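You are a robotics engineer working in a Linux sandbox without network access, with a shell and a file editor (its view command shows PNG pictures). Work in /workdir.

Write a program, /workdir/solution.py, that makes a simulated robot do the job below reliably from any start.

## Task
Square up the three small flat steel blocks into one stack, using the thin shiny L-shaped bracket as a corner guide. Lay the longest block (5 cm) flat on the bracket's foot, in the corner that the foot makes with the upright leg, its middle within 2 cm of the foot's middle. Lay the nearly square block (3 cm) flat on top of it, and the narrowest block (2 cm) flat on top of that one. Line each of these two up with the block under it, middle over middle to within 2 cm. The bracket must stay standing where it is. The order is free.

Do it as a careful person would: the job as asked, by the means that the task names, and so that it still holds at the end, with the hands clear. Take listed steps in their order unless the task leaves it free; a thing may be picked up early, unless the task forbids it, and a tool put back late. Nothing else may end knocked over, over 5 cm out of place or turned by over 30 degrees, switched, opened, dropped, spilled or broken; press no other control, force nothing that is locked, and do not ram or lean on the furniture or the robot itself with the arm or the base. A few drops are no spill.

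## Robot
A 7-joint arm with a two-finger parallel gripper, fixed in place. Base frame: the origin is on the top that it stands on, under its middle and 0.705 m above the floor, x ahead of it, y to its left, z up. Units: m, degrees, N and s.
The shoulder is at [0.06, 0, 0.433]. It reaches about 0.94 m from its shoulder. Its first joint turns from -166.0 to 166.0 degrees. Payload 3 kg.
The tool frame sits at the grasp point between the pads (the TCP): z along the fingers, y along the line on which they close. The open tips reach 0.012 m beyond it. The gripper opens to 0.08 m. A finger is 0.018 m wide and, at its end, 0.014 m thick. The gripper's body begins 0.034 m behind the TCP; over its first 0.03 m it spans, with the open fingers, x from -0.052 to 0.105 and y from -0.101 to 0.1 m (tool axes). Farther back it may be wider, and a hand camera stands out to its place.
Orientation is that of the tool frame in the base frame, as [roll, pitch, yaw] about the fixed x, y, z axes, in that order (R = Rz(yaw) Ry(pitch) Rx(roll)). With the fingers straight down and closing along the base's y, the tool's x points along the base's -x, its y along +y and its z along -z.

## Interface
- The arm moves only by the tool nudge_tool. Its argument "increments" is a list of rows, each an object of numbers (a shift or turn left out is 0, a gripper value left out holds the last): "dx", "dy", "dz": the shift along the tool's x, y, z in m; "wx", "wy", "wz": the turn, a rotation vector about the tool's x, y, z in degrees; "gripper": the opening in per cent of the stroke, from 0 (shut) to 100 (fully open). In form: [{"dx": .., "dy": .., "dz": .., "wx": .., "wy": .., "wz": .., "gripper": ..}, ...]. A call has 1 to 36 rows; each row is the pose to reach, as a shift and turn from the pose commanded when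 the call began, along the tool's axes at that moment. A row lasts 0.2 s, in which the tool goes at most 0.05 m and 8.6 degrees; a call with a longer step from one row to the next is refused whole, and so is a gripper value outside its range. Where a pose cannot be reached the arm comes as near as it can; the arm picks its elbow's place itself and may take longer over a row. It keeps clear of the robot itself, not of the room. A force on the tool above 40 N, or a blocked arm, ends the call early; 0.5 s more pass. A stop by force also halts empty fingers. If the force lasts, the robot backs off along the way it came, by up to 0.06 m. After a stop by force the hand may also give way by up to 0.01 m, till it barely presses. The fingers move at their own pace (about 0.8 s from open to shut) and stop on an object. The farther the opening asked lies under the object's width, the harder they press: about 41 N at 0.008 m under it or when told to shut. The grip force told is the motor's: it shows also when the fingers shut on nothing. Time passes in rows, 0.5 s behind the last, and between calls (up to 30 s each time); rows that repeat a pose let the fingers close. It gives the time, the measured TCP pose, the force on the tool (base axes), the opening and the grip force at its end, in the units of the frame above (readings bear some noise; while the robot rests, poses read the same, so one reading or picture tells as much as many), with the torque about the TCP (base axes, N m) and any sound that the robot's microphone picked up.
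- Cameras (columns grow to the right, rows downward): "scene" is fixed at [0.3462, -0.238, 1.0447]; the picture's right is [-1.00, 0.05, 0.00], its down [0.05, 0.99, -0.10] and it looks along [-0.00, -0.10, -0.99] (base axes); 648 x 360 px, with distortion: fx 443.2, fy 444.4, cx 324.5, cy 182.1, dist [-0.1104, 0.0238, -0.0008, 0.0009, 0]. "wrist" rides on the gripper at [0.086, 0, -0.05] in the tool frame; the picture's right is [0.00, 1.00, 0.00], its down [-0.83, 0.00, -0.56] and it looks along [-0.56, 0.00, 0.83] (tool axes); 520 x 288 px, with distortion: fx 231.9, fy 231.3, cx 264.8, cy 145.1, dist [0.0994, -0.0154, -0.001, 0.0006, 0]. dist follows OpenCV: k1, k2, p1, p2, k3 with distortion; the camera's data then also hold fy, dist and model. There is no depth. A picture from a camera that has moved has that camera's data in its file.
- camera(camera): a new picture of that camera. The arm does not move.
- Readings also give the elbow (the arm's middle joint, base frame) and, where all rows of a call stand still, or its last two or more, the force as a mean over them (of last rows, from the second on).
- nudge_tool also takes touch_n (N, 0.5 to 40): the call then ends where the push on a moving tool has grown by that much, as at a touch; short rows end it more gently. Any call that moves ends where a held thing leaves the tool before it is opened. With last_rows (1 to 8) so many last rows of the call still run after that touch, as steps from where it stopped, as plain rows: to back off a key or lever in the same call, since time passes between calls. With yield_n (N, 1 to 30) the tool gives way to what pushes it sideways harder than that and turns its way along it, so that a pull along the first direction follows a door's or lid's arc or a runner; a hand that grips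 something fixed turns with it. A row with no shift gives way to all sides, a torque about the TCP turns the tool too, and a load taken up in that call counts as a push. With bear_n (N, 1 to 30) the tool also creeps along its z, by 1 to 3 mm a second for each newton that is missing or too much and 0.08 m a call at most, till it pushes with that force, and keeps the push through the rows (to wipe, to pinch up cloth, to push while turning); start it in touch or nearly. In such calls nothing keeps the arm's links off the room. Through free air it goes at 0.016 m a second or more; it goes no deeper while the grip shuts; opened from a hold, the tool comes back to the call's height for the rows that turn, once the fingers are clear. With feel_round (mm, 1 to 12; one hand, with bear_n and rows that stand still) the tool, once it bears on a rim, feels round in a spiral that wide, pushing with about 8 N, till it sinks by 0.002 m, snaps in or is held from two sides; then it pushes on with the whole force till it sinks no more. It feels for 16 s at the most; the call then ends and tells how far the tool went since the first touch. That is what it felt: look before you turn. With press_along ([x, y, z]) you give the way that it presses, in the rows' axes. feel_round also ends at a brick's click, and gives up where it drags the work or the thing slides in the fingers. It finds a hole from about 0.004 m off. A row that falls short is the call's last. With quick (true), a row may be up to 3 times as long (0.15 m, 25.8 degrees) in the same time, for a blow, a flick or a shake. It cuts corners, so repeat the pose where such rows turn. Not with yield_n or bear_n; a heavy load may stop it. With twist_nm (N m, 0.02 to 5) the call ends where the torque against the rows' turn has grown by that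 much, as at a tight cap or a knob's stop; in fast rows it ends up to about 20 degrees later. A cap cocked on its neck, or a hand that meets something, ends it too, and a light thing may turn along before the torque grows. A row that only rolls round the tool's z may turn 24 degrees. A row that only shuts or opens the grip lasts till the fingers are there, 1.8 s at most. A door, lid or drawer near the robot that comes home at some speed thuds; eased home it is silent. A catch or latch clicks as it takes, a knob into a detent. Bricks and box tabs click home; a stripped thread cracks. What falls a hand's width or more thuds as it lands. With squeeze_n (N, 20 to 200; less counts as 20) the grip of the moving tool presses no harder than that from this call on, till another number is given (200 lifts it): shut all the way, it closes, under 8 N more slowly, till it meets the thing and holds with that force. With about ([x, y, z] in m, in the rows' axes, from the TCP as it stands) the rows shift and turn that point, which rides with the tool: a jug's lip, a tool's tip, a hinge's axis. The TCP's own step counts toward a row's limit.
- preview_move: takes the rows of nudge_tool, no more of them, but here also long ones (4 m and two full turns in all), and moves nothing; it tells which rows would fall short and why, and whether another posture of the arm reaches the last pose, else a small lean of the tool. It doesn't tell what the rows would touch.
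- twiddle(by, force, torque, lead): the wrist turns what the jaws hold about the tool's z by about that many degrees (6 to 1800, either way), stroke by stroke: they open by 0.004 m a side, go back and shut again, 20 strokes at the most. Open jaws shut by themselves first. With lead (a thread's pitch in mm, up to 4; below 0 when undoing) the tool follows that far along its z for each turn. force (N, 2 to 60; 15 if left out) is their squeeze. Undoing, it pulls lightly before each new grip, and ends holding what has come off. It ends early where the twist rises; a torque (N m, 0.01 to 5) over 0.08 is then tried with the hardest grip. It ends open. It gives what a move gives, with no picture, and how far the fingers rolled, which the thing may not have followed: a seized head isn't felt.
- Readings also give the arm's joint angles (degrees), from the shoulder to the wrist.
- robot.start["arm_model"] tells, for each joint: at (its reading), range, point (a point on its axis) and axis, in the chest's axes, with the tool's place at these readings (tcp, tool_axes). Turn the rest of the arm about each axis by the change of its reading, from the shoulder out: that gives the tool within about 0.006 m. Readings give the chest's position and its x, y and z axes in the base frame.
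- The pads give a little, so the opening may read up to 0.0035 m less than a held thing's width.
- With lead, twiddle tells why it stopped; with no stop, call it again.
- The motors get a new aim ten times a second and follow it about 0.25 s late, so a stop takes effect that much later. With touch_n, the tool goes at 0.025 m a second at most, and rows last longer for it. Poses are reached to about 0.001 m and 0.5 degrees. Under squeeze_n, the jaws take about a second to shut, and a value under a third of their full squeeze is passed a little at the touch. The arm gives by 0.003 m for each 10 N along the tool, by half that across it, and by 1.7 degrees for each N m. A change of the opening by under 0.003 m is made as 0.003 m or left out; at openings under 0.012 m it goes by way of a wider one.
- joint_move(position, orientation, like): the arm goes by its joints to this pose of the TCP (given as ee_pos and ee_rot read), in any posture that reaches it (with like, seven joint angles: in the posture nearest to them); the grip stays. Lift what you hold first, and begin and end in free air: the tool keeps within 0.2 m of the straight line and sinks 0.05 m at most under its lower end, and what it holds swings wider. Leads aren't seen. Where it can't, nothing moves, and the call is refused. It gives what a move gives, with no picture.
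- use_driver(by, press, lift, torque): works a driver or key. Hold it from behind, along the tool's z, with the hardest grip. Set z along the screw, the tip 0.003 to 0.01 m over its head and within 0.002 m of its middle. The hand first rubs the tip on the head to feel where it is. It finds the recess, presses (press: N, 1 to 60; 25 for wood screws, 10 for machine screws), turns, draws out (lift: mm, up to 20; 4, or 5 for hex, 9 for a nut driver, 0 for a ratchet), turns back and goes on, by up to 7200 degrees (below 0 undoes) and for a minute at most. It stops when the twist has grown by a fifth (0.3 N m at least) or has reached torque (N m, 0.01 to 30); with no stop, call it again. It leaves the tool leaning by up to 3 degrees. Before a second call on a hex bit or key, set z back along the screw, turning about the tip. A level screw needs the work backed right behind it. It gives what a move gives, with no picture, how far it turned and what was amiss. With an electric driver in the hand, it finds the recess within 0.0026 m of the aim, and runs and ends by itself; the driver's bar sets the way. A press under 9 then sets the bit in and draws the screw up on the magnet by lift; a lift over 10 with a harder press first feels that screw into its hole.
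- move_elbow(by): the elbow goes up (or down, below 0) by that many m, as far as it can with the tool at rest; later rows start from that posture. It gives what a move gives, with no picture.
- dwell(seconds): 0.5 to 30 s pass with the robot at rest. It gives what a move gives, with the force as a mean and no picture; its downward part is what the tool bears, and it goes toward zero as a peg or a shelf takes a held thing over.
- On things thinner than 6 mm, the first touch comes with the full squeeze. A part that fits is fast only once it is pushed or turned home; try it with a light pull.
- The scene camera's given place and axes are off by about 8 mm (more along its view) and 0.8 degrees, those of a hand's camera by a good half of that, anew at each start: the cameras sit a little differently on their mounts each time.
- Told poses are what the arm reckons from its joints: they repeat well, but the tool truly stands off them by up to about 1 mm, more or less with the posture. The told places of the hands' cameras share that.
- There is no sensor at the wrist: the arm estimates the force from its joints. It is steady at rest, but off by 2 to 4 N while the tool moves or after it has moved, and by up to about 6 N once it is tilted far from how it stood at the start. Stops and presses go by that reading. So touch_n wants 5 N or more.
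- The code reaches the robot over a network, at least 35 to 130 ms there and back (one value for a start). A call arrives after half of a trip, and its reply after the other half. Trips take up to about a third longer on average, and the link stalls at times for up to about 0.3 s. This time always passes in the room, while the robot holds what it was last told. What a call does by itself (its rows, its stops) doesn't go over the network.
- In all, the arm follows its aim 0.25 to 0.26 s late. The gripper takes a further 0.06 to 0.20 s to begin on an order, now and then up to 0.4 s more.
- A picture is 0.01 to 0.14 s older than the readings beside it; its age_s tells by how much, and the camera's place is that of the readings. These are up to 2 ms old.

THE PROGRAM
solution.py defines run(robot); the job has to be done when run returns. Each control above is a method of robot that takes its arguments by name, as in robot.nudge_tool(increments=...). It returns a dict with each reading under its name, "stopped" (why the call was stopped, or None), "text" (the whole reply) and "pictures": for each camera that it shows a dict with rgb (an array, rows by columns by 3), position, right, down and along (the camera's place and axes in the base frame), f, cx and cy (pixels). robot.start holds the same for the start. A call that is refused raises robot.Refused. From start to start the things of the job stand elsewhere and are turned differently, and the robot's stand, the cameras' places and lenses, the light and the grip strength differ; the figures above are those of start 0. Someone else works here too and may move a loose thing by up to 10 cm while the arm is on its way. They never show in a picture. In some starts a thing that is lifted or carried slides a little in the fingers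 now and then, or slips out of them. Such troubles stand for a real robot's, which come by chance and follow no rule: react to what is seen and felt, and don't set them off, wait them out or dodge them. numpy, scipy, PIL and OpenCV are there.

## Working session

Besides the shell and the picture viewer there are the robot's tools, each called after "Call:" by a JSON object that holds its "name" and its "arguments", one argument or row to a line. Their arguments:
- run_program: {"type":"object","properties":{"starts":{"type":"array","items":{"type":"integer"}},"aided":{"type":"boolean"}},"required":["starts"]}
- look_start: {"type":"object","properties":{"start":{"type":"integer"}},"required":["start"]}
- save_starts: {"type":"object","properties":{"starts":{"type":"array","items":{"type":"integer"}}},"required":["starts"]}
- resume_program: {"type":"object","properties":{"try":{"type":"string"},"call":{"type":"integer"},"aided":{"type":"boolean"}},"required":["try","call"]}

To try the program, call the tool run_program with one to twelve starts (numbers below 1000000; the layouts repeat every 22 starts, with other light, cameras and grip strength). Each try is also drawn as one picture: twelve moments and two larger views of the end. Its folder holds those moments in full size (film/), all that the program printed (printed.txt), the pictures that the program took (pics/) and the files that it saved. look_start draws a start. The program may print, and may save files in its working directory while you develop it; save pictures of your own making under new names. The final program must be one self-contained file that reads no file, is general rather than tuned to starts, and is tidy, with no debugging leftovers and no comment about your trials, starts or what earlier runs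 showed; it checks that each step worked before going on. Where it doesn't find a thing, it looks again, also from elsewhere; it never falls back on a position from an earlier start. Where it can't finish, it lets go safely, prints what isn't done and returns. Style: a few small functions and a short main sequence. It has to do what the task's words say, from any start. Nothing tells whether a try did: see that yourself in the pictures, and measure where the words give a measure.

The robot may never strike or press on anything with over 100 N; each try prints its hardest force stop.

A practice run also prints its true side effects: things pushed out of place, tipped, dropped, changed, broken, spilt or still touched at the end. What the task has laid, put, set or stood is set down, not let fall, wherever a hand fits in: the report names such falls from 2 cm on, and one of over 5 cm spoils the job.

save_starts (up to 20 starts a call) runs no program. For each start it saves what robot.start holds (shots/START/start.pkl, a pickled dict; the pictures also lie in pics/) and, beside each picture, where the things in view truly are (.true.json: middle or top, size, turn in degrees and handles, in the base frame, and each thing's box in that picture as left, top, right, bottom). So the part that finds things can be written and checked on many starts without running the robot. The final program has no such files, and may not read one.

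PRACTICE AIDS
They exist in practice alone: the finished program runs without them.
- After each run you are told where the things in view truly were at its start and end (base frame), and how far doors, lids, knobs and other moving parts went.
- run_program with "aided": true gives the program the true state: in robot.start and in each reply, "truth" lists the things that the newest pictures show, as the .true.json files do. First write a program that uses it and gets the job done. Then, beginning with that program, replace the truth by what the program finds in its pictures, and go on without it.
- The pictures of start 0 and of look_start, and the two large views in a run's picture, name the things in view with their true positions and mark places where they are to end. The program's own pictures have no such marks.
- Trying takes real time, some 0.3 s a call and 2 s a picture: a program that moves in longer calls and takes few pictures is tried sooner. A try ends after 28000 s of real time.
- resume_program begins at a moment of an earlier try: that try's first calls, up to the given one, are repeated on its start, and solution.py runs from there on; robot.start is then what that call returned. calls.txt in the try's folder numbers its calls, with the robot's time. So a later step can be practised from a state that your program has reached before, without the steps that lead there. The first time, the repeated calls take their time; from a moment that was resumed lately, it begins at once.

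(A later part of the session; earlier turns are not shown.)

View /tmp/m0.png

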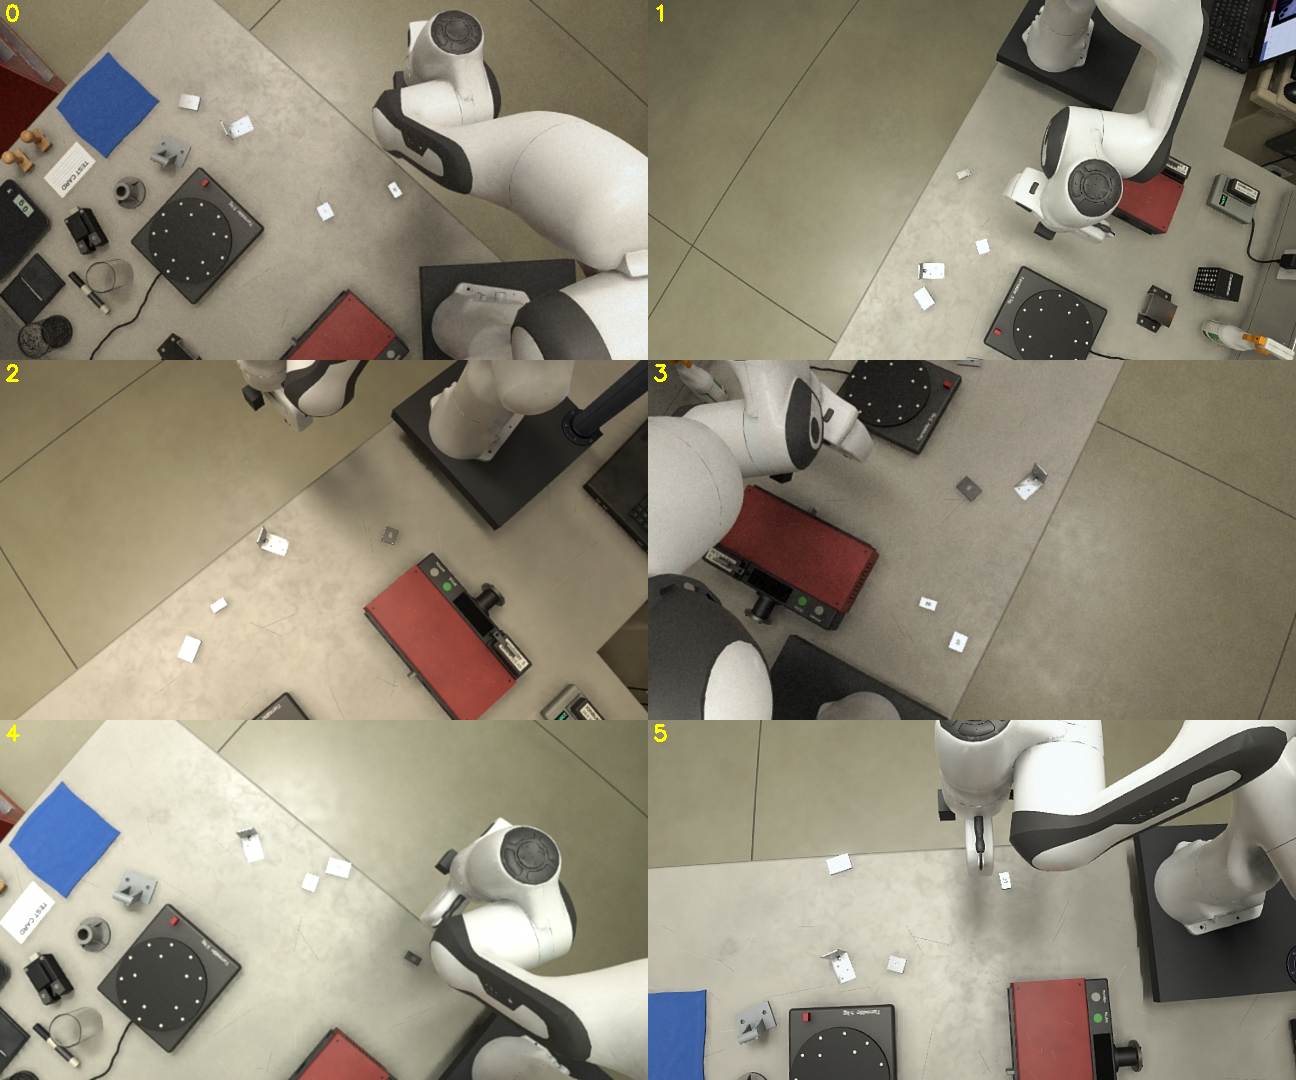

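View /tmp/m1.png

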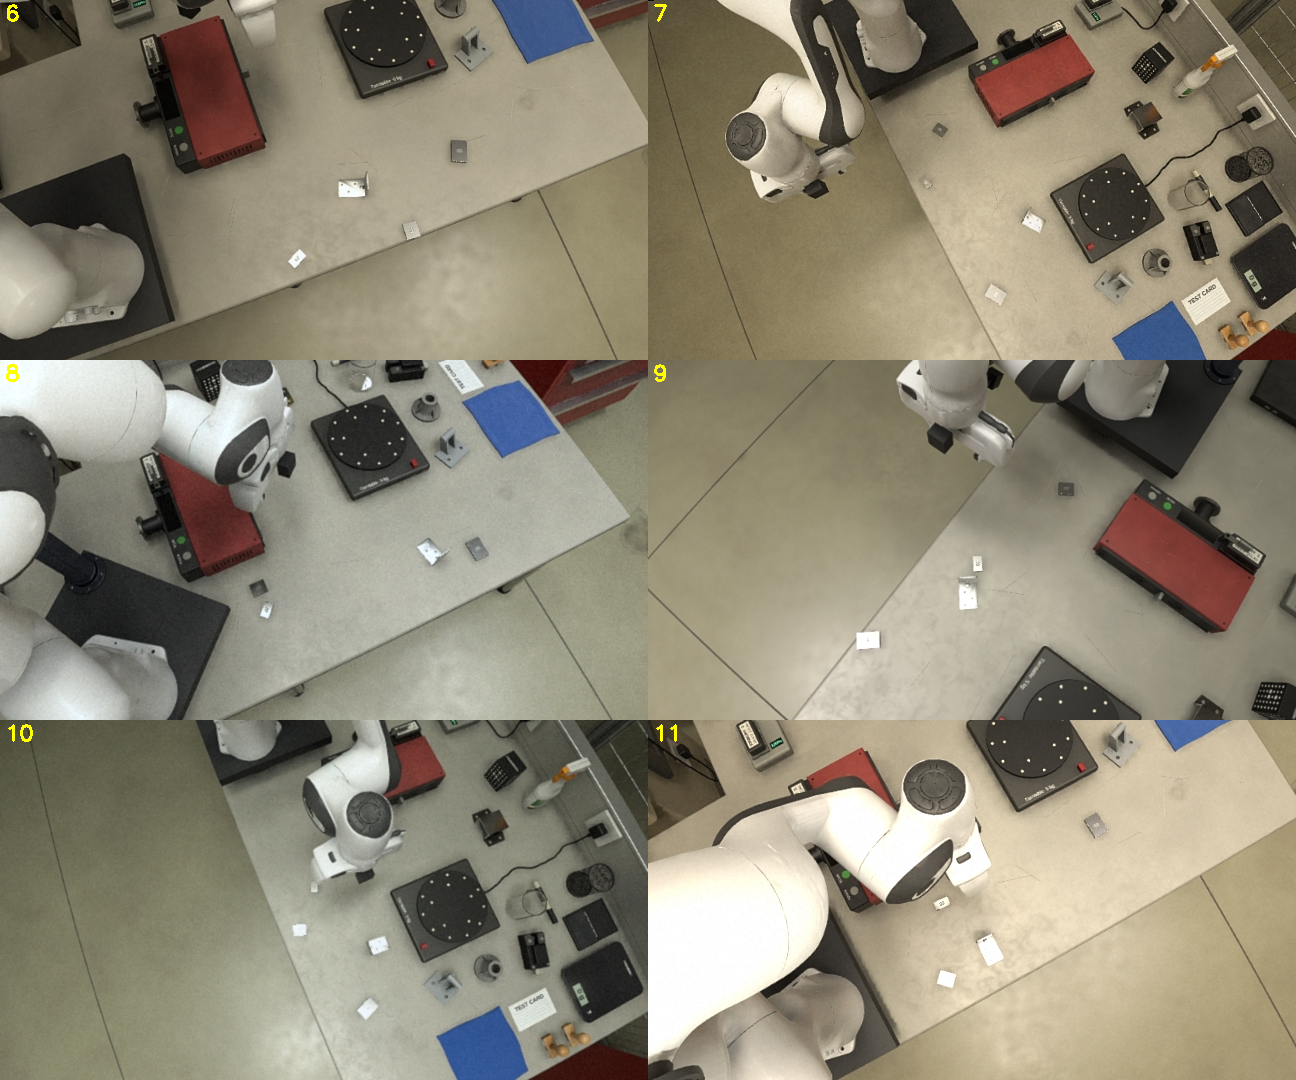

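View /tmp/m2.png

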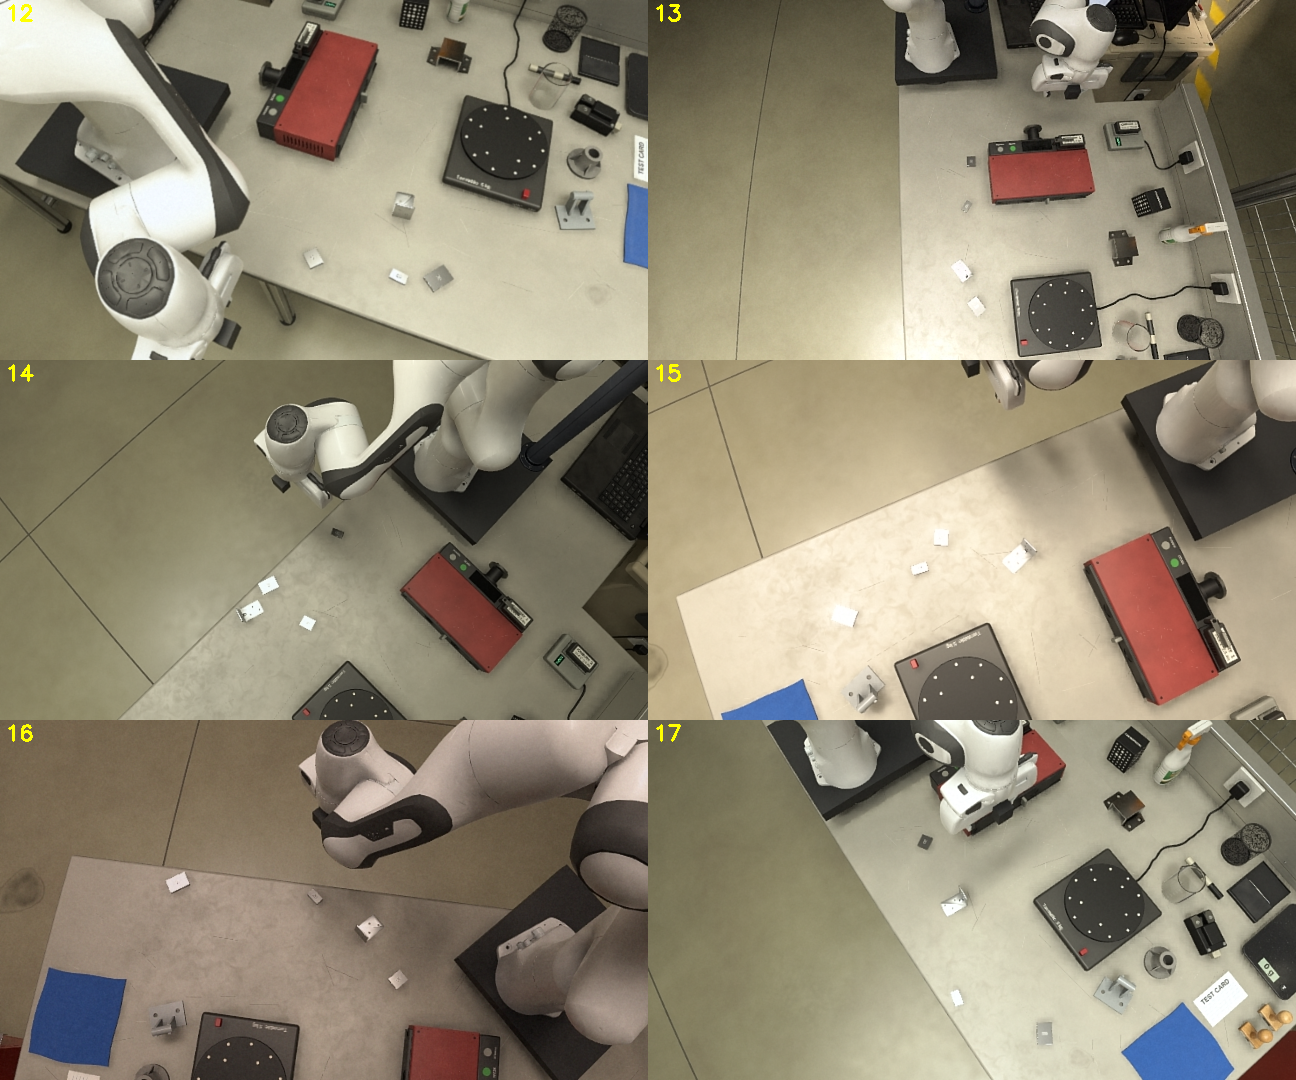

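View /tmp/m3.png

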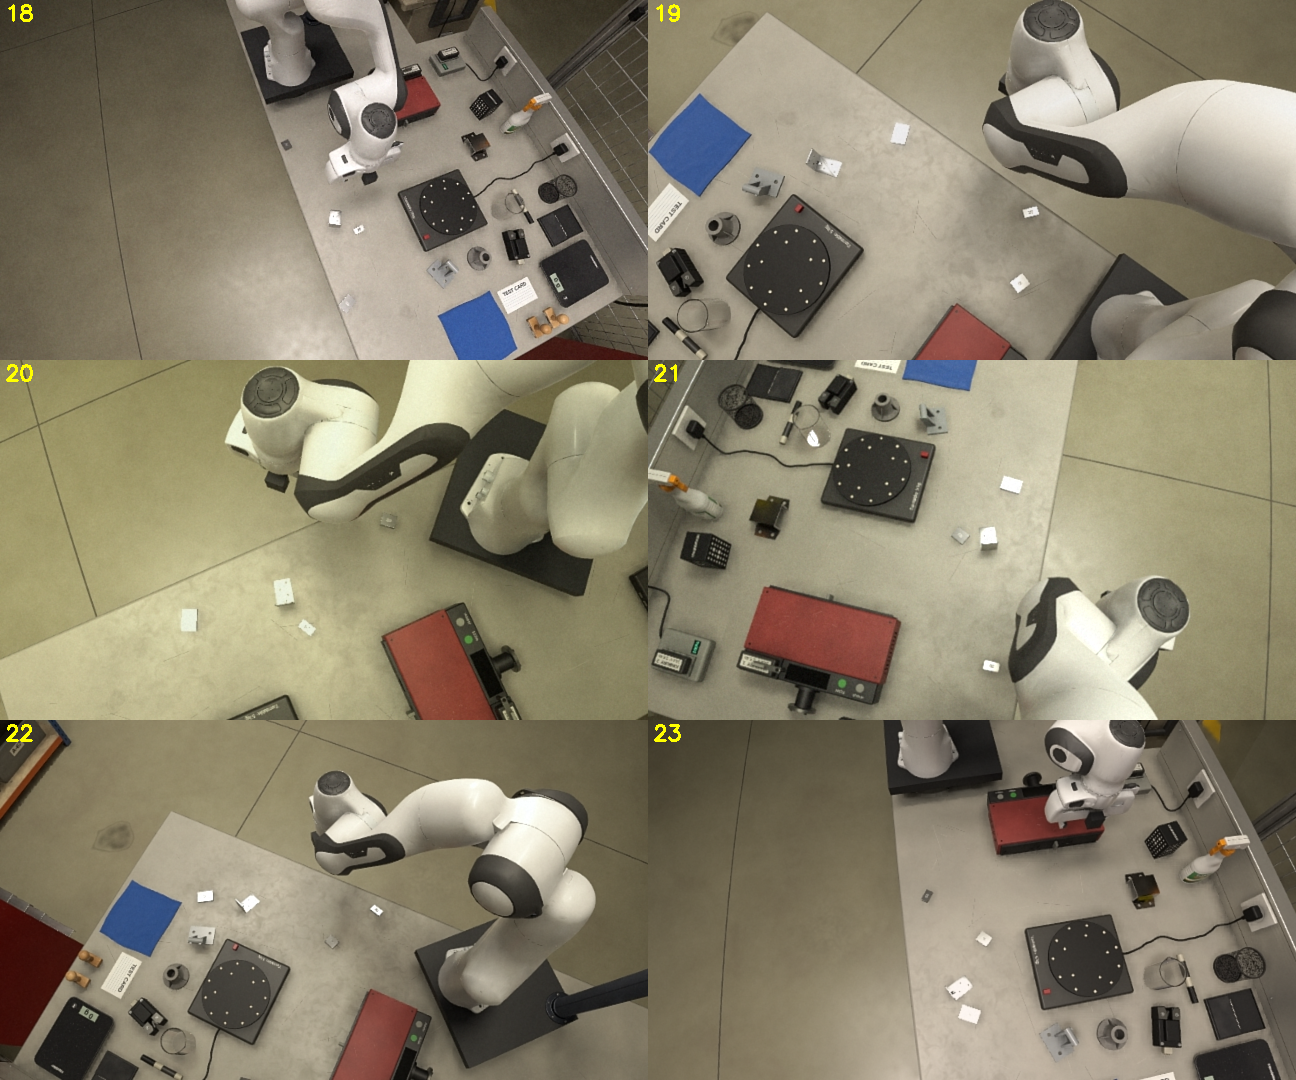

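```bash
cd /workdir; python3 -c "import torch" ; python3 -c "import mujoco"; python3 -c "import matplotlib; print('mpl')"; python3 -c "import sklearn"; python3 --version; free -g
cat > solution.py <<'E'
import numpy as np, pickle, time
from scipy.spatial.transform import Rotation as Rot

def pose(r): return np.array(r['ee_pos']), Rot.from_euler('xyz', r['ee_rot'], degrees=True).as_matrix()
def toolR(heading, lean):
    h=np.radians(heading); x=np.array([np.cos(h),np.sin(h),0]); z=np.array([0,0,-1.]); y=np.cross(z,x)
    return np.c_[x,y,z] @ Rot.from_euler('y',lean,degrees=True).as_matrix()
CAM=np.array([.086,0,-.05]); ALONG=np.array([-.56,0,.83])
def run(robot):
    log=[]
    s=robot.start
    print(s['truth'])
    tr=s['truth']
    things=tr['scene'] if isinstance(tr,dict) and 'scene' in tr else tr
    if isinstance(things,dict): things=things['things']
    seen=set()
    for th in things:
        if th['name'] in seen or not('gauge' in th['name'] or th['name']=='angle bracket'): continue
        seen.add(th['name'])
        c=np.array(th['centre']); c[2]=0.005
        az=np.degrees(np.arctan2(c[1],c[0]-.06))
        views=[(az+180,0,.30),(az+180,0,.2),(az,30,.2),(az,30,.15)]
        if 'bracket' in th['name']: views=[(az+180,0,.30),(az+180,0,.2),(th['yaw']+180,30,.2),(th['yaw'],0,.2),(th['yaw']+90,0,.2),(th['yaw']+40,0,.18)]
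        for hd,lean,d in views:
            R=toolR(hd,lean); p=c-R@(ALONG*d+CAM)
            p[2]=max(p[2],.085)
            try:
                t0=time.time()
                r=robot.joint_move(position=p.tolist(),orientation=Rot.from_matrix(R).as_euler('xyz',degrees=True).tolist())
                print(th['name'],hd,lean,d,p.round(3),r['text'],time.time()-t0)
            except robot.Refused as e:
                print('refused',th['name'],hd,lean,d,e); continue
            r=robot.camera(camera='wrist'); log.append(r)
    print(r['text'], r.keys())
    r=robot.nudge_tool(increments=[{'dz':-.02}]); print(r['text'], r.keys(), r['pictures'].keys())
    r=robot.preview_move(increments=[{'dz':-.02},{'dx':-.8}]); print(r)
    pickle.dump(log,open('log.pkl','wb'))
E
```

```text
Python 3.13.15
               total        used        free      shared  buff/cache   available
Mem:               3           0           3           0           0           3
Swap:              0           0           0Traceback (most recent call last):
  File "<string>", line 1, in <module>
    import torch
ModuleNotFoundError: No module named 'torch'
Traceback (most recent call last):
  File "<string>", line 1, in <module>
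    import matplotlib; print('mpl')
    ^^^^^^^^^^^^^^^^^
ModuleNotFoundError: No module named 'matplotlib'
Traceback (most recent call last):
  File "<string>", line 1, in <module>
    import sklearn
ModuleNotFoundError: No module named 'sklearn'
```

Call:
{"name": "run_program", "arguments": {
  "starts": [3],
  "aided": true
}}

```text
start 3: the program ran to its end; ended at 29 s after 32 calls; force stops 0; side effects: none; picture: runs/003_start3/film.png
truly, at the start (base frame, m): 50 mm gauge block middle [0.594, 0.054, 0.005], turned -108.0 degrees; angle bracket middle [0.662, -0.062, 0.03], turned 158.0 degrees; 30 mm gauge block middle [0.283, -0.079, 0.005], turned 94.0 degrees; 20 mm gauge block middle [0.325, 0.015, 0.005], turned -171.0 degrees; lens shutter middle [0.376, 0.307, 0.037], slid to 0.0 (shut 0.0, open 0.034); red scanner panel middle [0.251, 0.32, 0.05], turned 0.0 degrees; turntable plate middle [0.72, 0.33, 0.037], turned to 0.0 degrees (shut 0.0, open 360.0); scanner scan key middle [0.211, 0.238, 0.07], slid to -0.0 (shut 0.0, open 0.002); scanning turntable middle [0.72, 0.315, 0.015], turned 0.0 degrees; scanner power key middle [0.211, 0.198, 0.07], slid to -0.0 (shut 0.0, open 0.002); battery latch middle [0.206, 0.405, 0.106], turned to 0.0 degrees (shut 0.0, open 90.0); battery pack middle [0.206, 0.425, 0.084], turned 0.0 degrees; bright steel bracket middle [0.55, 0.56, 0.02], turned 0.0 degrees; turntable switch middle [0.786, 0.208, 0.039], slid to 0.0 (shut 0.0, open 0.018); matting spray trigger middle [0.53, 0.699, 0.18], turned to -0.0 degrees (shut 0.0, open 20.0)
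truly, at the end (base frame, m): 50 mm gauge block middle [0.594, 0.054, 0.005], turned -108.0 degrees; angle bracket middle [0.662, -0.062, 0.03], turned 158.0 degrees; 30 mm gauge block middle [0.283, -0.079, 0.005], turned 94.0 degrees; 20 mm gauge block middle [0.325, 0.015, 0.005], turned -171.0 degrees; red scanner panel middle [0.251, 0.32, 0.05], turned 0.0 degrees; battery pack middle [0.206, 0.425, 0.084], turned 0.0 degrees
truly, parts that move: lens shutter slides from 0 (shut) to 34 (open) mm: 0 at the start, 0 to 0 on the way, 0 at the end; turntable plate turns from 0 (shut) to 360 (open) degrees: 0 at the start, 0 to 0 on the way, 0 at the end; scanner scan key slides from 0 (shut) to 2 (open) mm: -0 at the start, -0 to -0 on the way, -0 at the end; scanner power key slides from 0 (shut) to 2 (open) mm: -0 at the start, -0 to -0 on the way, -0 at the end; battery latch turns from 0 (shut) to 90 (open) degrees: 0 at the start, 0 to 0 on the way, 0 at the end; turntable switch slides from 0 (shut) to 18 (open) mm: 0 at the start, 0 to 0 on the way, 0 at the end; matting spray trigger turns from 0 (shut) to 20 (open) degrees: -0 at the start, -0 to -0 on the way, -0 at the end
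t angles: [-17.0, 16.9, 36.0, 160.1, 121.2, -11.5, -107.3]
elbow: [0.223, 0.001, 0.7159]
joints allow a turn about the tool's z of: [270.0, -130.0]
chest position: [0.0001, 0.0002, 0.4328]
chest axes: [[1.0, 0.0001, 0.0], [-0.0001, 1.0, 0.0], [0.0, 0.0, 1.0]] dict_keys(['stopped', 'text', 't', 'ee_pos', 'ee_rot', 'ft_force', 'ft_torque', 'width', 'grasp_force', 'joint angles', 'elbow', "joints allow a turn about the tool's z of", 'chest position', 'chest axes', 'truth', 'pictures']) dict_keys([])
{'stopped': None, 'text': 'would fall short: row 2 (row 2: joint 5, 6 at its end (1 is at the shoulder); short by 0.6 m and 0.0 degrees; no clear posture reaches the last pose from here)', 'would fall short': 'row 2 (row 2: joint 5, 6 at its end (1 is at the shoulder); short by 0.6 m and 0.0 degrees; no clear posture reaches the last pose from here)', 'truth': [{'name': '50 mm gauge block', 'centre': [0.594, 0.054, 0.005], 'size': [0.05, 0.035, 0.009], 'yaw': -108.0, 'tilt': 0, 'foot_top_z': [0.0, 0.009]}, {'name': 'angle bracket', 'centre': [0.662, -0.062, 0.03], 'size': [0.06, 0.04, 0.06], 'yaw': 158.0, 'tilt': 0, 'foot_top_z': [0.0, 0.06]}, {'name': '30 mm gauge block', 'centre': [0.283, -0.079, 0.005], 'size': [0.03, 0.035, 0.009], 'yaw': 94.0, 'tilt': 0, 'foot_top_z': [0.0, 0.009]}, {'name': '20 mm gauge block', 'centre': [0.325, 0.015, 0.005], 'size': [0.02, 0.035, 0.009], 'yaw': -171.0, 'tilt': 0, 'foot_top_z': [0.0, 0.009]}, {'name': 'scanner power key', 'centre': [0.211, 0.198, 0.07], 'handles': [[0.211, 0.198, 0.072]], 'moves': 'slides', 'axis': [0.0, 0.0, -1.0], 'now': -0.0, 'shut_open': [0.0, 0.002]}, {'name': 'scanner scan key', 'centre': [0.211, 0.238, 0.07], 'handles': [[0.211, 0.238, 0.072]], 'moves': 'slides', 'axis': [0.0, 0.0, -1.0], 'now': -0.0, 'shut_open':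 [0.0, 0.002]}, {'name': 'lens shutter', 'centre': [0.376, 0.307, 0.037], 'handles': [[0.385, 0.332, 0.037]], 'moves': 'slides', 'axis': [0.0, 1.0, 0.0], 'now': 0.0, 'shut_open': [0.0, 0.034]}, {'name': 'red scanner panel', 'centre': [0.251, 0.32, 0.05], 'size': [0.241, 0.32, 0.1], 'yaw': 0.0, 'tilt': 0, 'foot_top_z': [0.0, 0.1]}, {'name': 'battery latch', 'centre': [0.206, 0.405, 0.106], 'handles': [[0.206, 0.412, 0.111]], 'moves': 'turns', 'axis': [0.0, 0.0, -1.0], 'pivot': [0.206, 0.373, 0.1], 'now': 0.0, 'shut_open': [0.0, 90.0]}, {'name': 'battery pack', 'centre': [0.206, 0.425, 0.084], 'size': [0.038, 0.084, 0.03], 'yaw': 0.0, 'tilt': 0, 'foot_top_z': [0.069, 0.099]}], 'pictures': {}}
```

```bash
cd /workdir; ls -R runs/003_start3; cat runs/003_start3/printed.txt | grep -v chest | cut -c1-300| head -80; cat runs/003_start3/calls.txt | head -8
cat > mont.py <<'E'
import sys,cv2,numpy as np
def mont(ims,out,cols=3,scale=1):
    ims=[cv2.resize(i,None,fx=scale,fy=scale,interpolation=cv2.INTER_CUBIC if scale>1 else cv2.INTER_AREA) if scale!=1 else i.copy() for i in ims]
    h=max(i.shape[0] for i in ims); w=max(i.shape[1] for i in ims)
    rows=(len(ims)+cols-1)//cols
    M=np.zeros((rows*h,cols*w,3),np.uint8)
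    for k,i in enumerate(ims):
        if i.ndim==2: i=cv2.cvtColor(i,cv2.COLOR_GRAY2BGR)
        cv2.putText(i,str(k),(3,14),0,.5,(0,255,255),1)
        M[k//cols*h:k//cols*h+i.shape[0],k%cols*w:k%cols*w+i.shape[1]]=i
    cv2.imwrite(out,M)
if __name__=='__main__':
    mont([cv2.imread(f) for f in sys.argv[4:]],sys.argv[1],int(sys.argv[2]),float(sys.argv[3]))
E
python3 mont.py /tmp/a.png 3 1 runs/003_start3/pics/*wrist.png
```

```text
runs/003_start3:
calls.txt
film
film.png
log.pkl
pics
printed.txt
solution.py

runs/003_start3/film:
00_0s.png
01_0s.png
02_7s.png
03_7s.png
04_13s.png
05_13s.png
06_19s.png
07_19s.png
08_26s.png
09_26s.png
10_29s.png
11_29s.png

runs/003_start3/pics:
000_scene.json
000_scene.png
000_wrist.json
000_wrist.png
002_wrist.json
002_wrist.png
004_wrist.json
004_wrist.png
007_wrist.json
007_wrist.png
009_wrist.json
009_wrist.png
011_wrist.json
011_wrist.png
014_wrist.json
014_wrist.png
016_wrist.json
016_wrist.png
019_wrist.json
019_wrist.png
021_wrist.json
021_wrist.png
023_wrist.json
023_wrist.png
027_wrist.json
027_wrist.png
032_wrist.json
032_wrist.png
[{'name': '50 mm gauge block', 'centre': [0.594, 0.054, 0.005], 'size': [0.05, 0.035, 0.009], 'yaw': -108.0, 'tilt': 0, 'foot_top_z': [0.0, 0.009]}, {'name': 'angle bracket', 'centre': [0.662, -0.062, 0.03], 'size': [0.06, 0.04, 0.06], 'yaw': 158.0, 'tilt': 0, 'foot_top_z': [0.0, 0.06]}, {'name': '3
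50 mm gauge block 185.77432590266326 0 0.3 [0.512 0.046 0.204] t: 1.6
ee_pos: [0.5124, 0.0461, 0.2041]
ee_rot: [-180.0, 0.0, -174.2]
ft_force: [0.5, 1.8, -1.4]
ft_torque: [-0.17, 0.03, 0.07]
width: 0.0801
grasp_force: 0.2
joint angles: [1.8, 10.1, 3.7, 146.2, -1.5, 23.7, 1.0]
elbow: [0.196, 0.01, 0.73]
50 mm gauge block 185.77432590266326 0 0.2 [0.568 0.051 0.121] t: 3.0
ee_pos: [0.568, 0.0509, 0.1211]
ee_rot: [179.8, 0.0, -174.2]
ft_force: [-0.3, -2.1, -0.7]
ft_torque: [0.26, -0.1, 0.06]
width: 0.0801
grasp_force: 0.2
joint angles: [9.9, 29.3, -3.4, 132.9, 6.0, 17.9, -4.5]
elbow: [0.2838, 0.034, 0.668]
50 mm gauge block 5.774325902663275 30 0.2 [0.559 0.05  0.118] t: 6.8
ee_pos: [0.5589, 0.0502, 0.1184]
ee_rot: [180.0, -30.3, 5.6]
ft_force: [-0.8, 0.7, 0.5]
ft_torque: [0.04, -0.05, 0.14]
width: 0.0801
grasp_force: 0.1
joint angles: [64.3, 46.2, -46.5, 132.0, 133.9, 23.4, 78.4]
elbow: [0.2301, 0.215, 0.6109]
50 mm gauge block 5.774325902663275 30 0.15 [0.555 0.05  0.085] t: 7.8
ee_pos: [0.5552, 0.0502, 0.0843]
ee_rot: [179.9, -30.3, 5.7]
ft_force: [-0.8, -0.6, 0.3]
ft_torque: [0.23, 0.16, 0.2]
width: 0.0801
grasp_force: 0.1
joint angles: [63.2, 51.8, -44.4, 130.0, 139.3, 26.1, 76.3]
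elbow: [0.24, 0.228, 0.5821]
angle bracket 174.1198374741174 0 0.3 [ 0.58  -0.054  0.204] t: 11.2
ee_pos: [0.5807, -0.0536, 0.2036]
ee_rot: [-180.0, -0.1, 174.3]
ft_force: [-0.2, 0.2, -1.0]
ft_torque: [0.11, 0.02, -0.03]
width: 0.0801
grasp_force: 0.0
joint angles: [46.3, 29.4, -49.9, 130.3, 39.2, 36.5, -27.2]
elbow: [0.245, 0.1019, 0.6821]
angle bracket 174.1198374741174 0 0.2 [ 0.636 -0.059  0.121] t: 12.8
ee_pos: [0.6363, -0.0591, 0.1208]
ee_rot: [180.0, -0.3, 174.3]
ft_force: [-0.9, 0.9, 0.1]
ft_torque: [-0.01, -0.08, 0.11]
width: 0.0801
grasp_force: 0.1
joint angles: [31.0, 44.4, -35.1, 115.5, 45.0, 34.8, -29.5]
elbow: [0.3149, 0.0981, 0.6121]
angle bracket 338.0 30 0.2 [ 0.629 -0.049  0.118] t: 15.7
ee_pos: [0.6288, -0.0485, 0.1183]
ee_rot: [179.8, -30.0, -21.5]
ft_force: [0.7, 0.2, 0.1]
ft_torque: [0.03, 0.12, 0.12]
width: 0.0801
grasp_force: 0.0
joint angles: [28.5, 45.8, -37.2, 130.9, -33.3, -21.7, -117.1]
elbow: [0.3229, 0.086, 0.6059]
angle bracket 158.0 0 0.2 [ 0.638 -0.052  0.121] t: 19.2
ee_pos: [0.6378, -0.0524, 0.1211]
ee_rot: [-179.9, 0.2, 158.0]
ft_force: [0.5, 0.7, -1.0]
ft_torque: [0.09, 0.12, 0.1]
width: 0.0801
grasp_force: 0.0
joint angles: [30.1, 43.5, -33.4, 115.8, 43.3, 33.4, -11.6]
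elbow: [0.314, 0.095, 0.6152]
angle bracket 248.0 0 0.2 [ 0.652 -0.086  0.121] t: 21.4
ee_pos: [0.6526, -0.0864, 0.1212]
ee_rot: [-179.9, 0.1, -111.9]
ft_force: [-1.3, 0.5, 0.0]
ft_torque: [0.05, 0.0, 0.05]
width: 0.0801
grasp_force: 0.1
1 1.6 s joint_move
2 1.7 s camera
3 3.0 s joint_move
4 3.1 s camera
5 6.8 s joint_move
6 6.9 s camera
7 7.8 s joint_move
8 8.1 s camera
```

View /tmp/a.png

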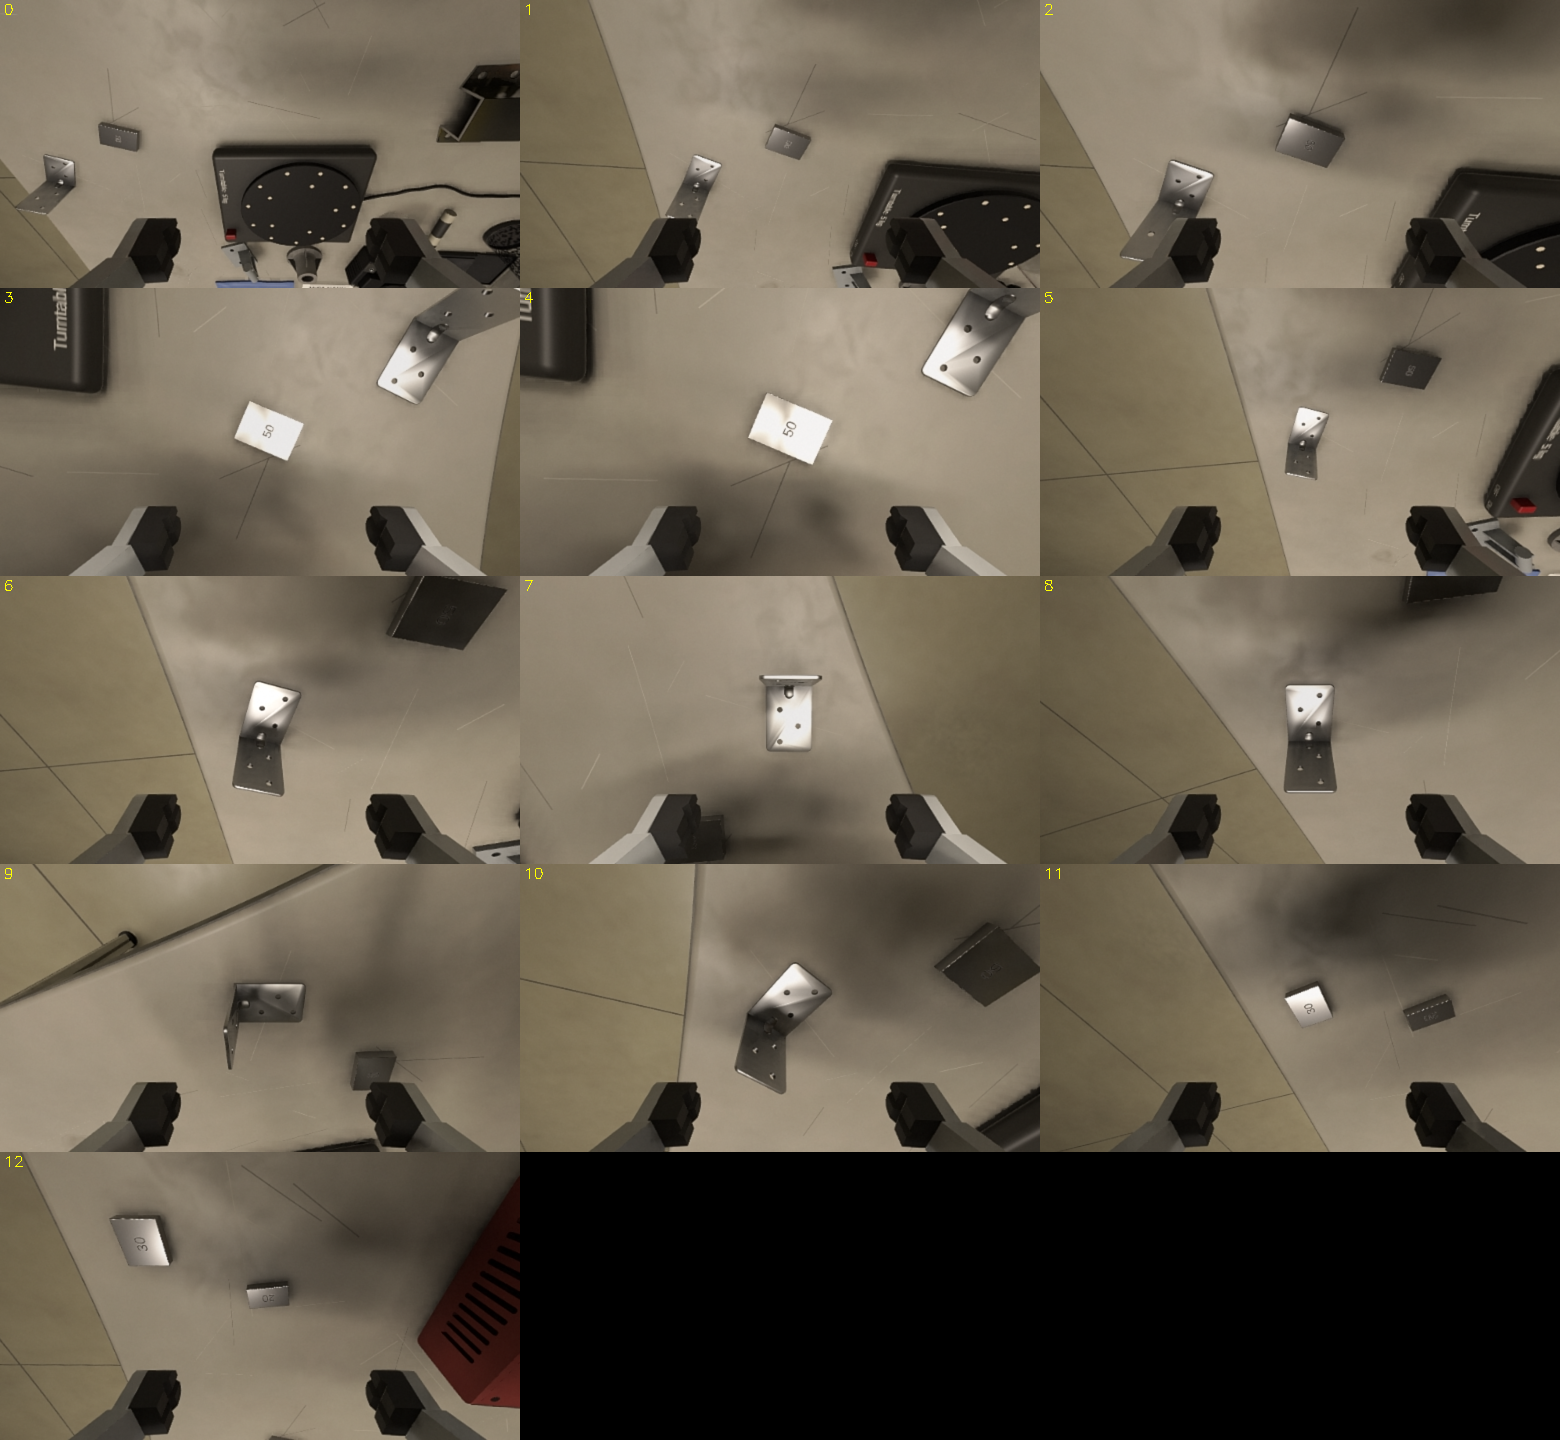

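View /workdir/runs/003_start3/film.png

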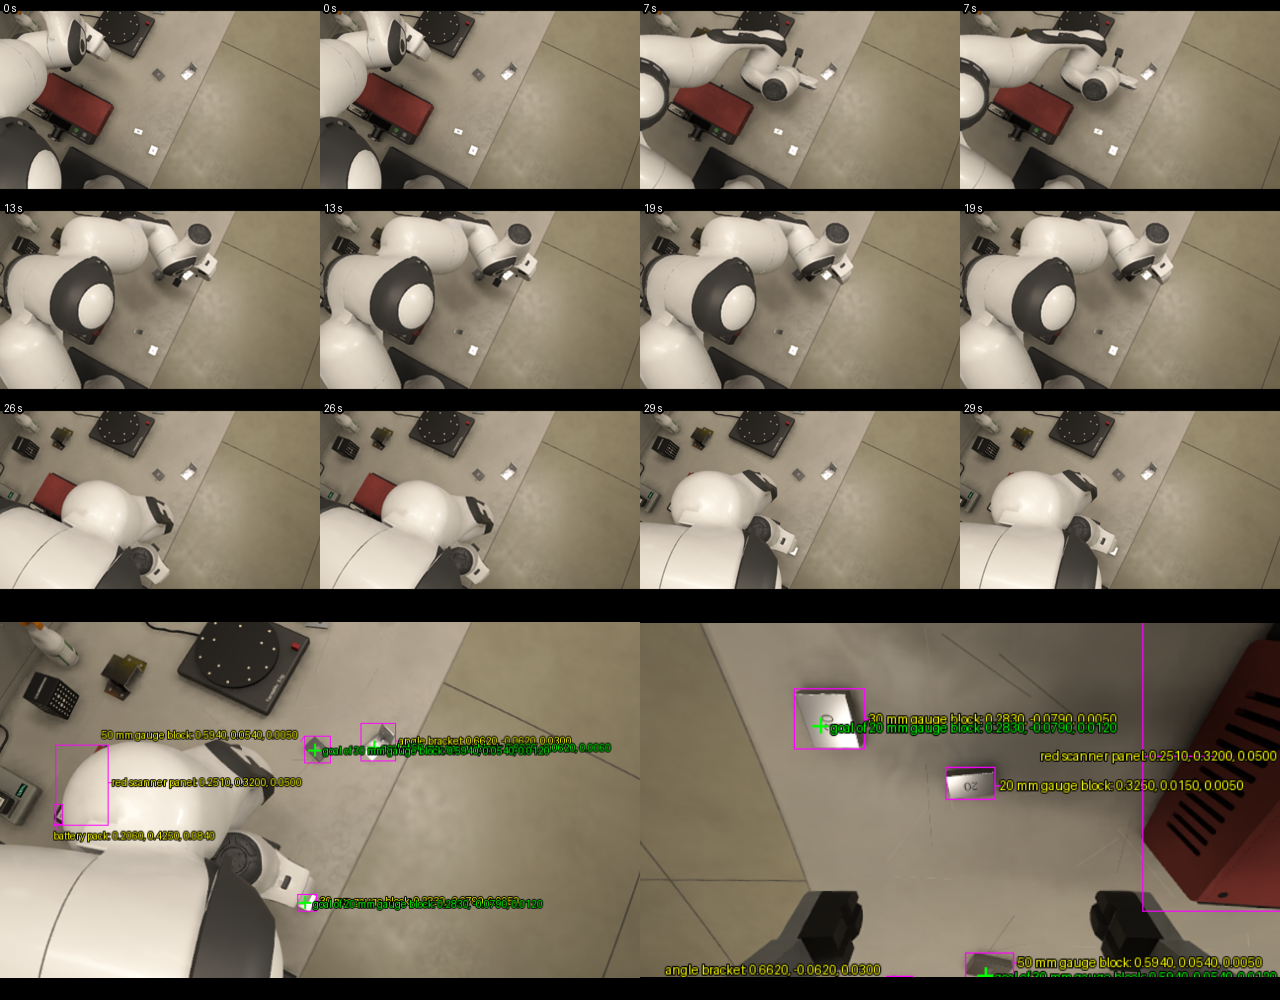

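```bash
cd /workdir; python3 - <<'E'
import cv2
from mont import mont
P='runs/003_start3/pics/'
c=[('009',(380,0,520,140)),('014',(200,90,340,230)),('016',(200,80,340,220)),('019',(200,90,340,230)),('021',(200,90,340,230)),('023',(200,90,340,230))]
mont([cv2.imread(P+n+'_wrist.png')[b[1]:b[3],b[0]:b[2]] for n,b in c],'/tmp/a.png',3,3.6)
E
grep -i refused runs/003_start3/printed.txt; python3 -c "
import pickle
l=pickle.load(open('runs/003_start3/log.pkl','rb'))
print(l[0]['text']); print({k:v for k,v in l[0]['pictures']['wrist'].items() if k!='rgb'})"
```

```text
refused 30 mm gauge block 160.4927954728031 0 0.3 it found no way there; nothing moved
refused 30 mm gauge block -19.507204527196915 30 0.2 it found no way there; nothing moved
refused 30 mm gauge block -19.507204527196915 30 0.15 it found no way there; nothing moved
refused 20 mm gauge block 183.23970029610214 0 0.3 it found no way there; nothing moved
refused 20 mm gauge block 3.2397002961021295 30 0.2 it found no way there; nothing moved
refused 20 mm gauge block 3.2397002961021295 30 0.15 it found no way there; nothing moved
taken
{'position': array([0.4262, 0.0377, 0.2549]), 'right': array([-0.1014,  0.9949, -0.0014]), 'down': array([0.8224, 0.0846, 0.5626]), 'along': array([ 0.5598,  0.0559, -0.8267]), 'f': 231.9, 'cx': 264.8, 'cy': 145.1, 'fy': 231.3, 'dist': array([ 0.0994, -0.0154, -0.001 ,  0.0006,  0.    ]), 'model': 'radial', 'age_s': 0.049}
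```

View /tmp/a.png

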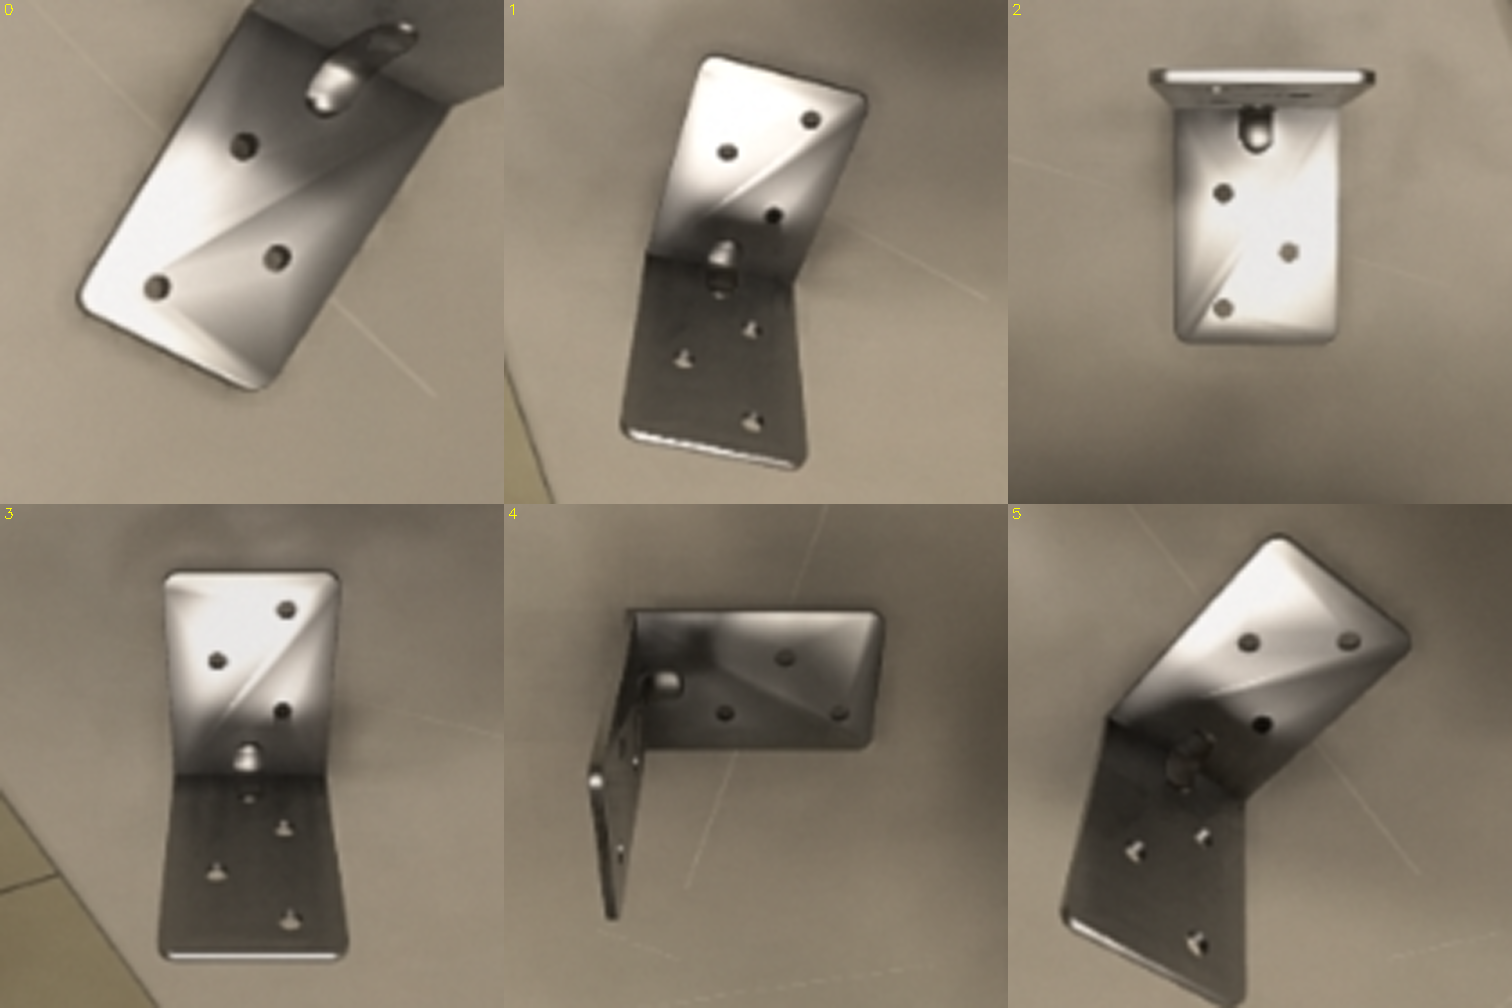

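```bash
cd /workdir; mkdir -p dev; cat > dev/kin.py <<'E'
import numpy as np
from scipy.spatial.transform import Rotation

def frame(position, axes=np.eye(3)):
    T = np.eye(4); T[:3, :3], T[:3, 3] = axes, position
    return T
def turn(axis, degrees):
    return frame([0, 0, 0], Rotation.from_euler(axis, degrees, degrees=True).as_matrix())
def shift(x=0., y=0., z=0.): return frame([x, y, z])
def tool(p, heading, lean):
    return frame(p) @ turn('z', heading) @ turn('x', 180) @ turn('y', lean)

class Chain:
    def __init__(self, start):
        m = start['arm_model']
        chest = np.array(start['chest position'])
        self.at = np.radians(m['at']); self.lo, self.hi = np.radians(m['range']).T
        self.point = np.array(m['point']) + chest
        self.axis = np.array(m['axis']); self.axis /= np.linalg.norm(self.axis, axis=1)[:, None]
        self.home = frame(start['ee_pos'], Rotation.from_euler('xyz', start['ee_rot'], degrees=True).as_matrix())
    def forward(self, q):
        n = len(q); R = np.tile(np.eye(3), (n, 1, 1)); t = np.zeros((n, 3)); axes = []; points = []
        for j in range(7):
            axes.append(R @ self.axis[j]); points.append(R @ self.point[j] + t)
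            R = R @ Rotation.from_rotvec((q[:, j] - self.at[j])[:, None] * self.axis[j]).as_matrix()
            t = points[-1] - R @ self.point[j]
        return R @ self.home[:3, 3] + t, R @ self.home[:3, :3], np.stack(axes, 1), np.stack(points, 1)
    def solve(self, T, q, steps=60, margin=np.radians(3)):
        q = q.copy()
        for k in range(steps):
            p, R, a, o = self.forward(q)
            e = np.c_[T[:, :3, 3] - p, .3 * Rotation.from_matrix(T[:, :3, :3] @ R.transpose(0, 2, 1)).as_rotvec()]
            J = np.concatenate([np.cross(a, p[:, None] - o), .3 * a], 2).transpose(0, 2, 1)
            room = np.minimum(q - self.lo, self.hi - q)
            W = np.clip((room - margin) / .25, .02, 1)
            JW = J * W[:, None]
            inv = JW.transpose(0, 2, 1) @ np.linalg.inv(JW @ J.transpose(0, 2, 1) + 1e-4 * np.eye(6))
            pull = -.15 * q * np.array([0, 0, 1, 0, .5, 0, 0]) + .3 * (np.clip(self.lo + .3 - q, 0, None) - np.clip(q - self.hi + .3, 0, None))
            pull *= k < steps - 12
            dq = (inv @ (e - (J @ pull[..., None])[..., 0])[..., None])[..., 0] + pull
            dq *= np.minimum(1, .3 / np.maximum(np.abs(dq).max(1), 1e-9))[:, None]
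            q = np.clip(q + dq, self.lo + margin, self.hi - margin)
        return q, np.linalg.norm(e, axis=1)
    def seeds(self, T):
        az = np.arctan2(T[:, 1, 3], T[:, 0, 3] - .06)
        y = T[:, :3, 1]
        heading = np.arctan2(y[:, 0], -y[:, 1])
        q7 = (az + np.pi - heading + np.radians(225)) % (2 * np.pi) - np.radians(225)
        q = np.tile(np.radians([0, 35, 0, 115, 0, 30, 0]), (len(T), 1)); q[:, 0] = az; q[:, 6] = np.clip(q7, self.lo[6] + .2, self.hi[6] - .2)
        return q
E
cat > dev/t1.py <<'E'
import pickle,json,sys,time
sys.path.insert(0,'dev')
from kin import *
s=pickle.load(open('shots/3/start.pkl','rb')); C=Chain(s)
for r in pickle.load(open('runs/003_start3/log.pkl','rb')):
    p,R,_,_=C.forward(np.radians([r['joint angles']])); print((p[0]-r['ee_pos']).round(4),end=' ')
print()
for i in range(22):
    t={th['name']:th for th in json.load(open(f'shots/{i}/pics/000_scene.true.json'))['things']}
    b=t['angle bracket']; c=b['centre']
    leans=[15,20,25,30,35]
    Ts=np.array([tool([c[0],c[1],.018],b['yaw']+180,l) for l in leans]+[tool([c[0],c[1],.018],b['yaw'],-l) for l in leans])
    q,e=C.solve(Ts,C.seeds(Ts))
    k=t['50 mm gauge block']; c=k['centre']
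    Tb=np.array([tool([c[0],c[1],.016],k['yaw']+h,l) for l in (25,30,35,40,45) for h in (0,180,90,270)])
    qb,eb=C.solve(Tb,C.seeds(Tb))
    f=lambda e:''.join('#' if x<1e-3 else '.' for x in e)
    print(i,'place',f(e[:5]),f(e[5:]),np.degrees(q[2]).round(),'pick',*[f(x) for x in eb.reshape(5,4).T])
E
python3 dev/t1.py
```

```text
Traceback (most recent call last):
  File "/workdir/dev/t1.py", line 6, in <module>
    p,R,_,_=C.forward(np.radians([r['joint angles']])); print((p[0]-r['ee_pos']).round(4),end=' ')
                                  ~^^^^^^^^^^^^^^^^
KeyError: 'joint angles'
```

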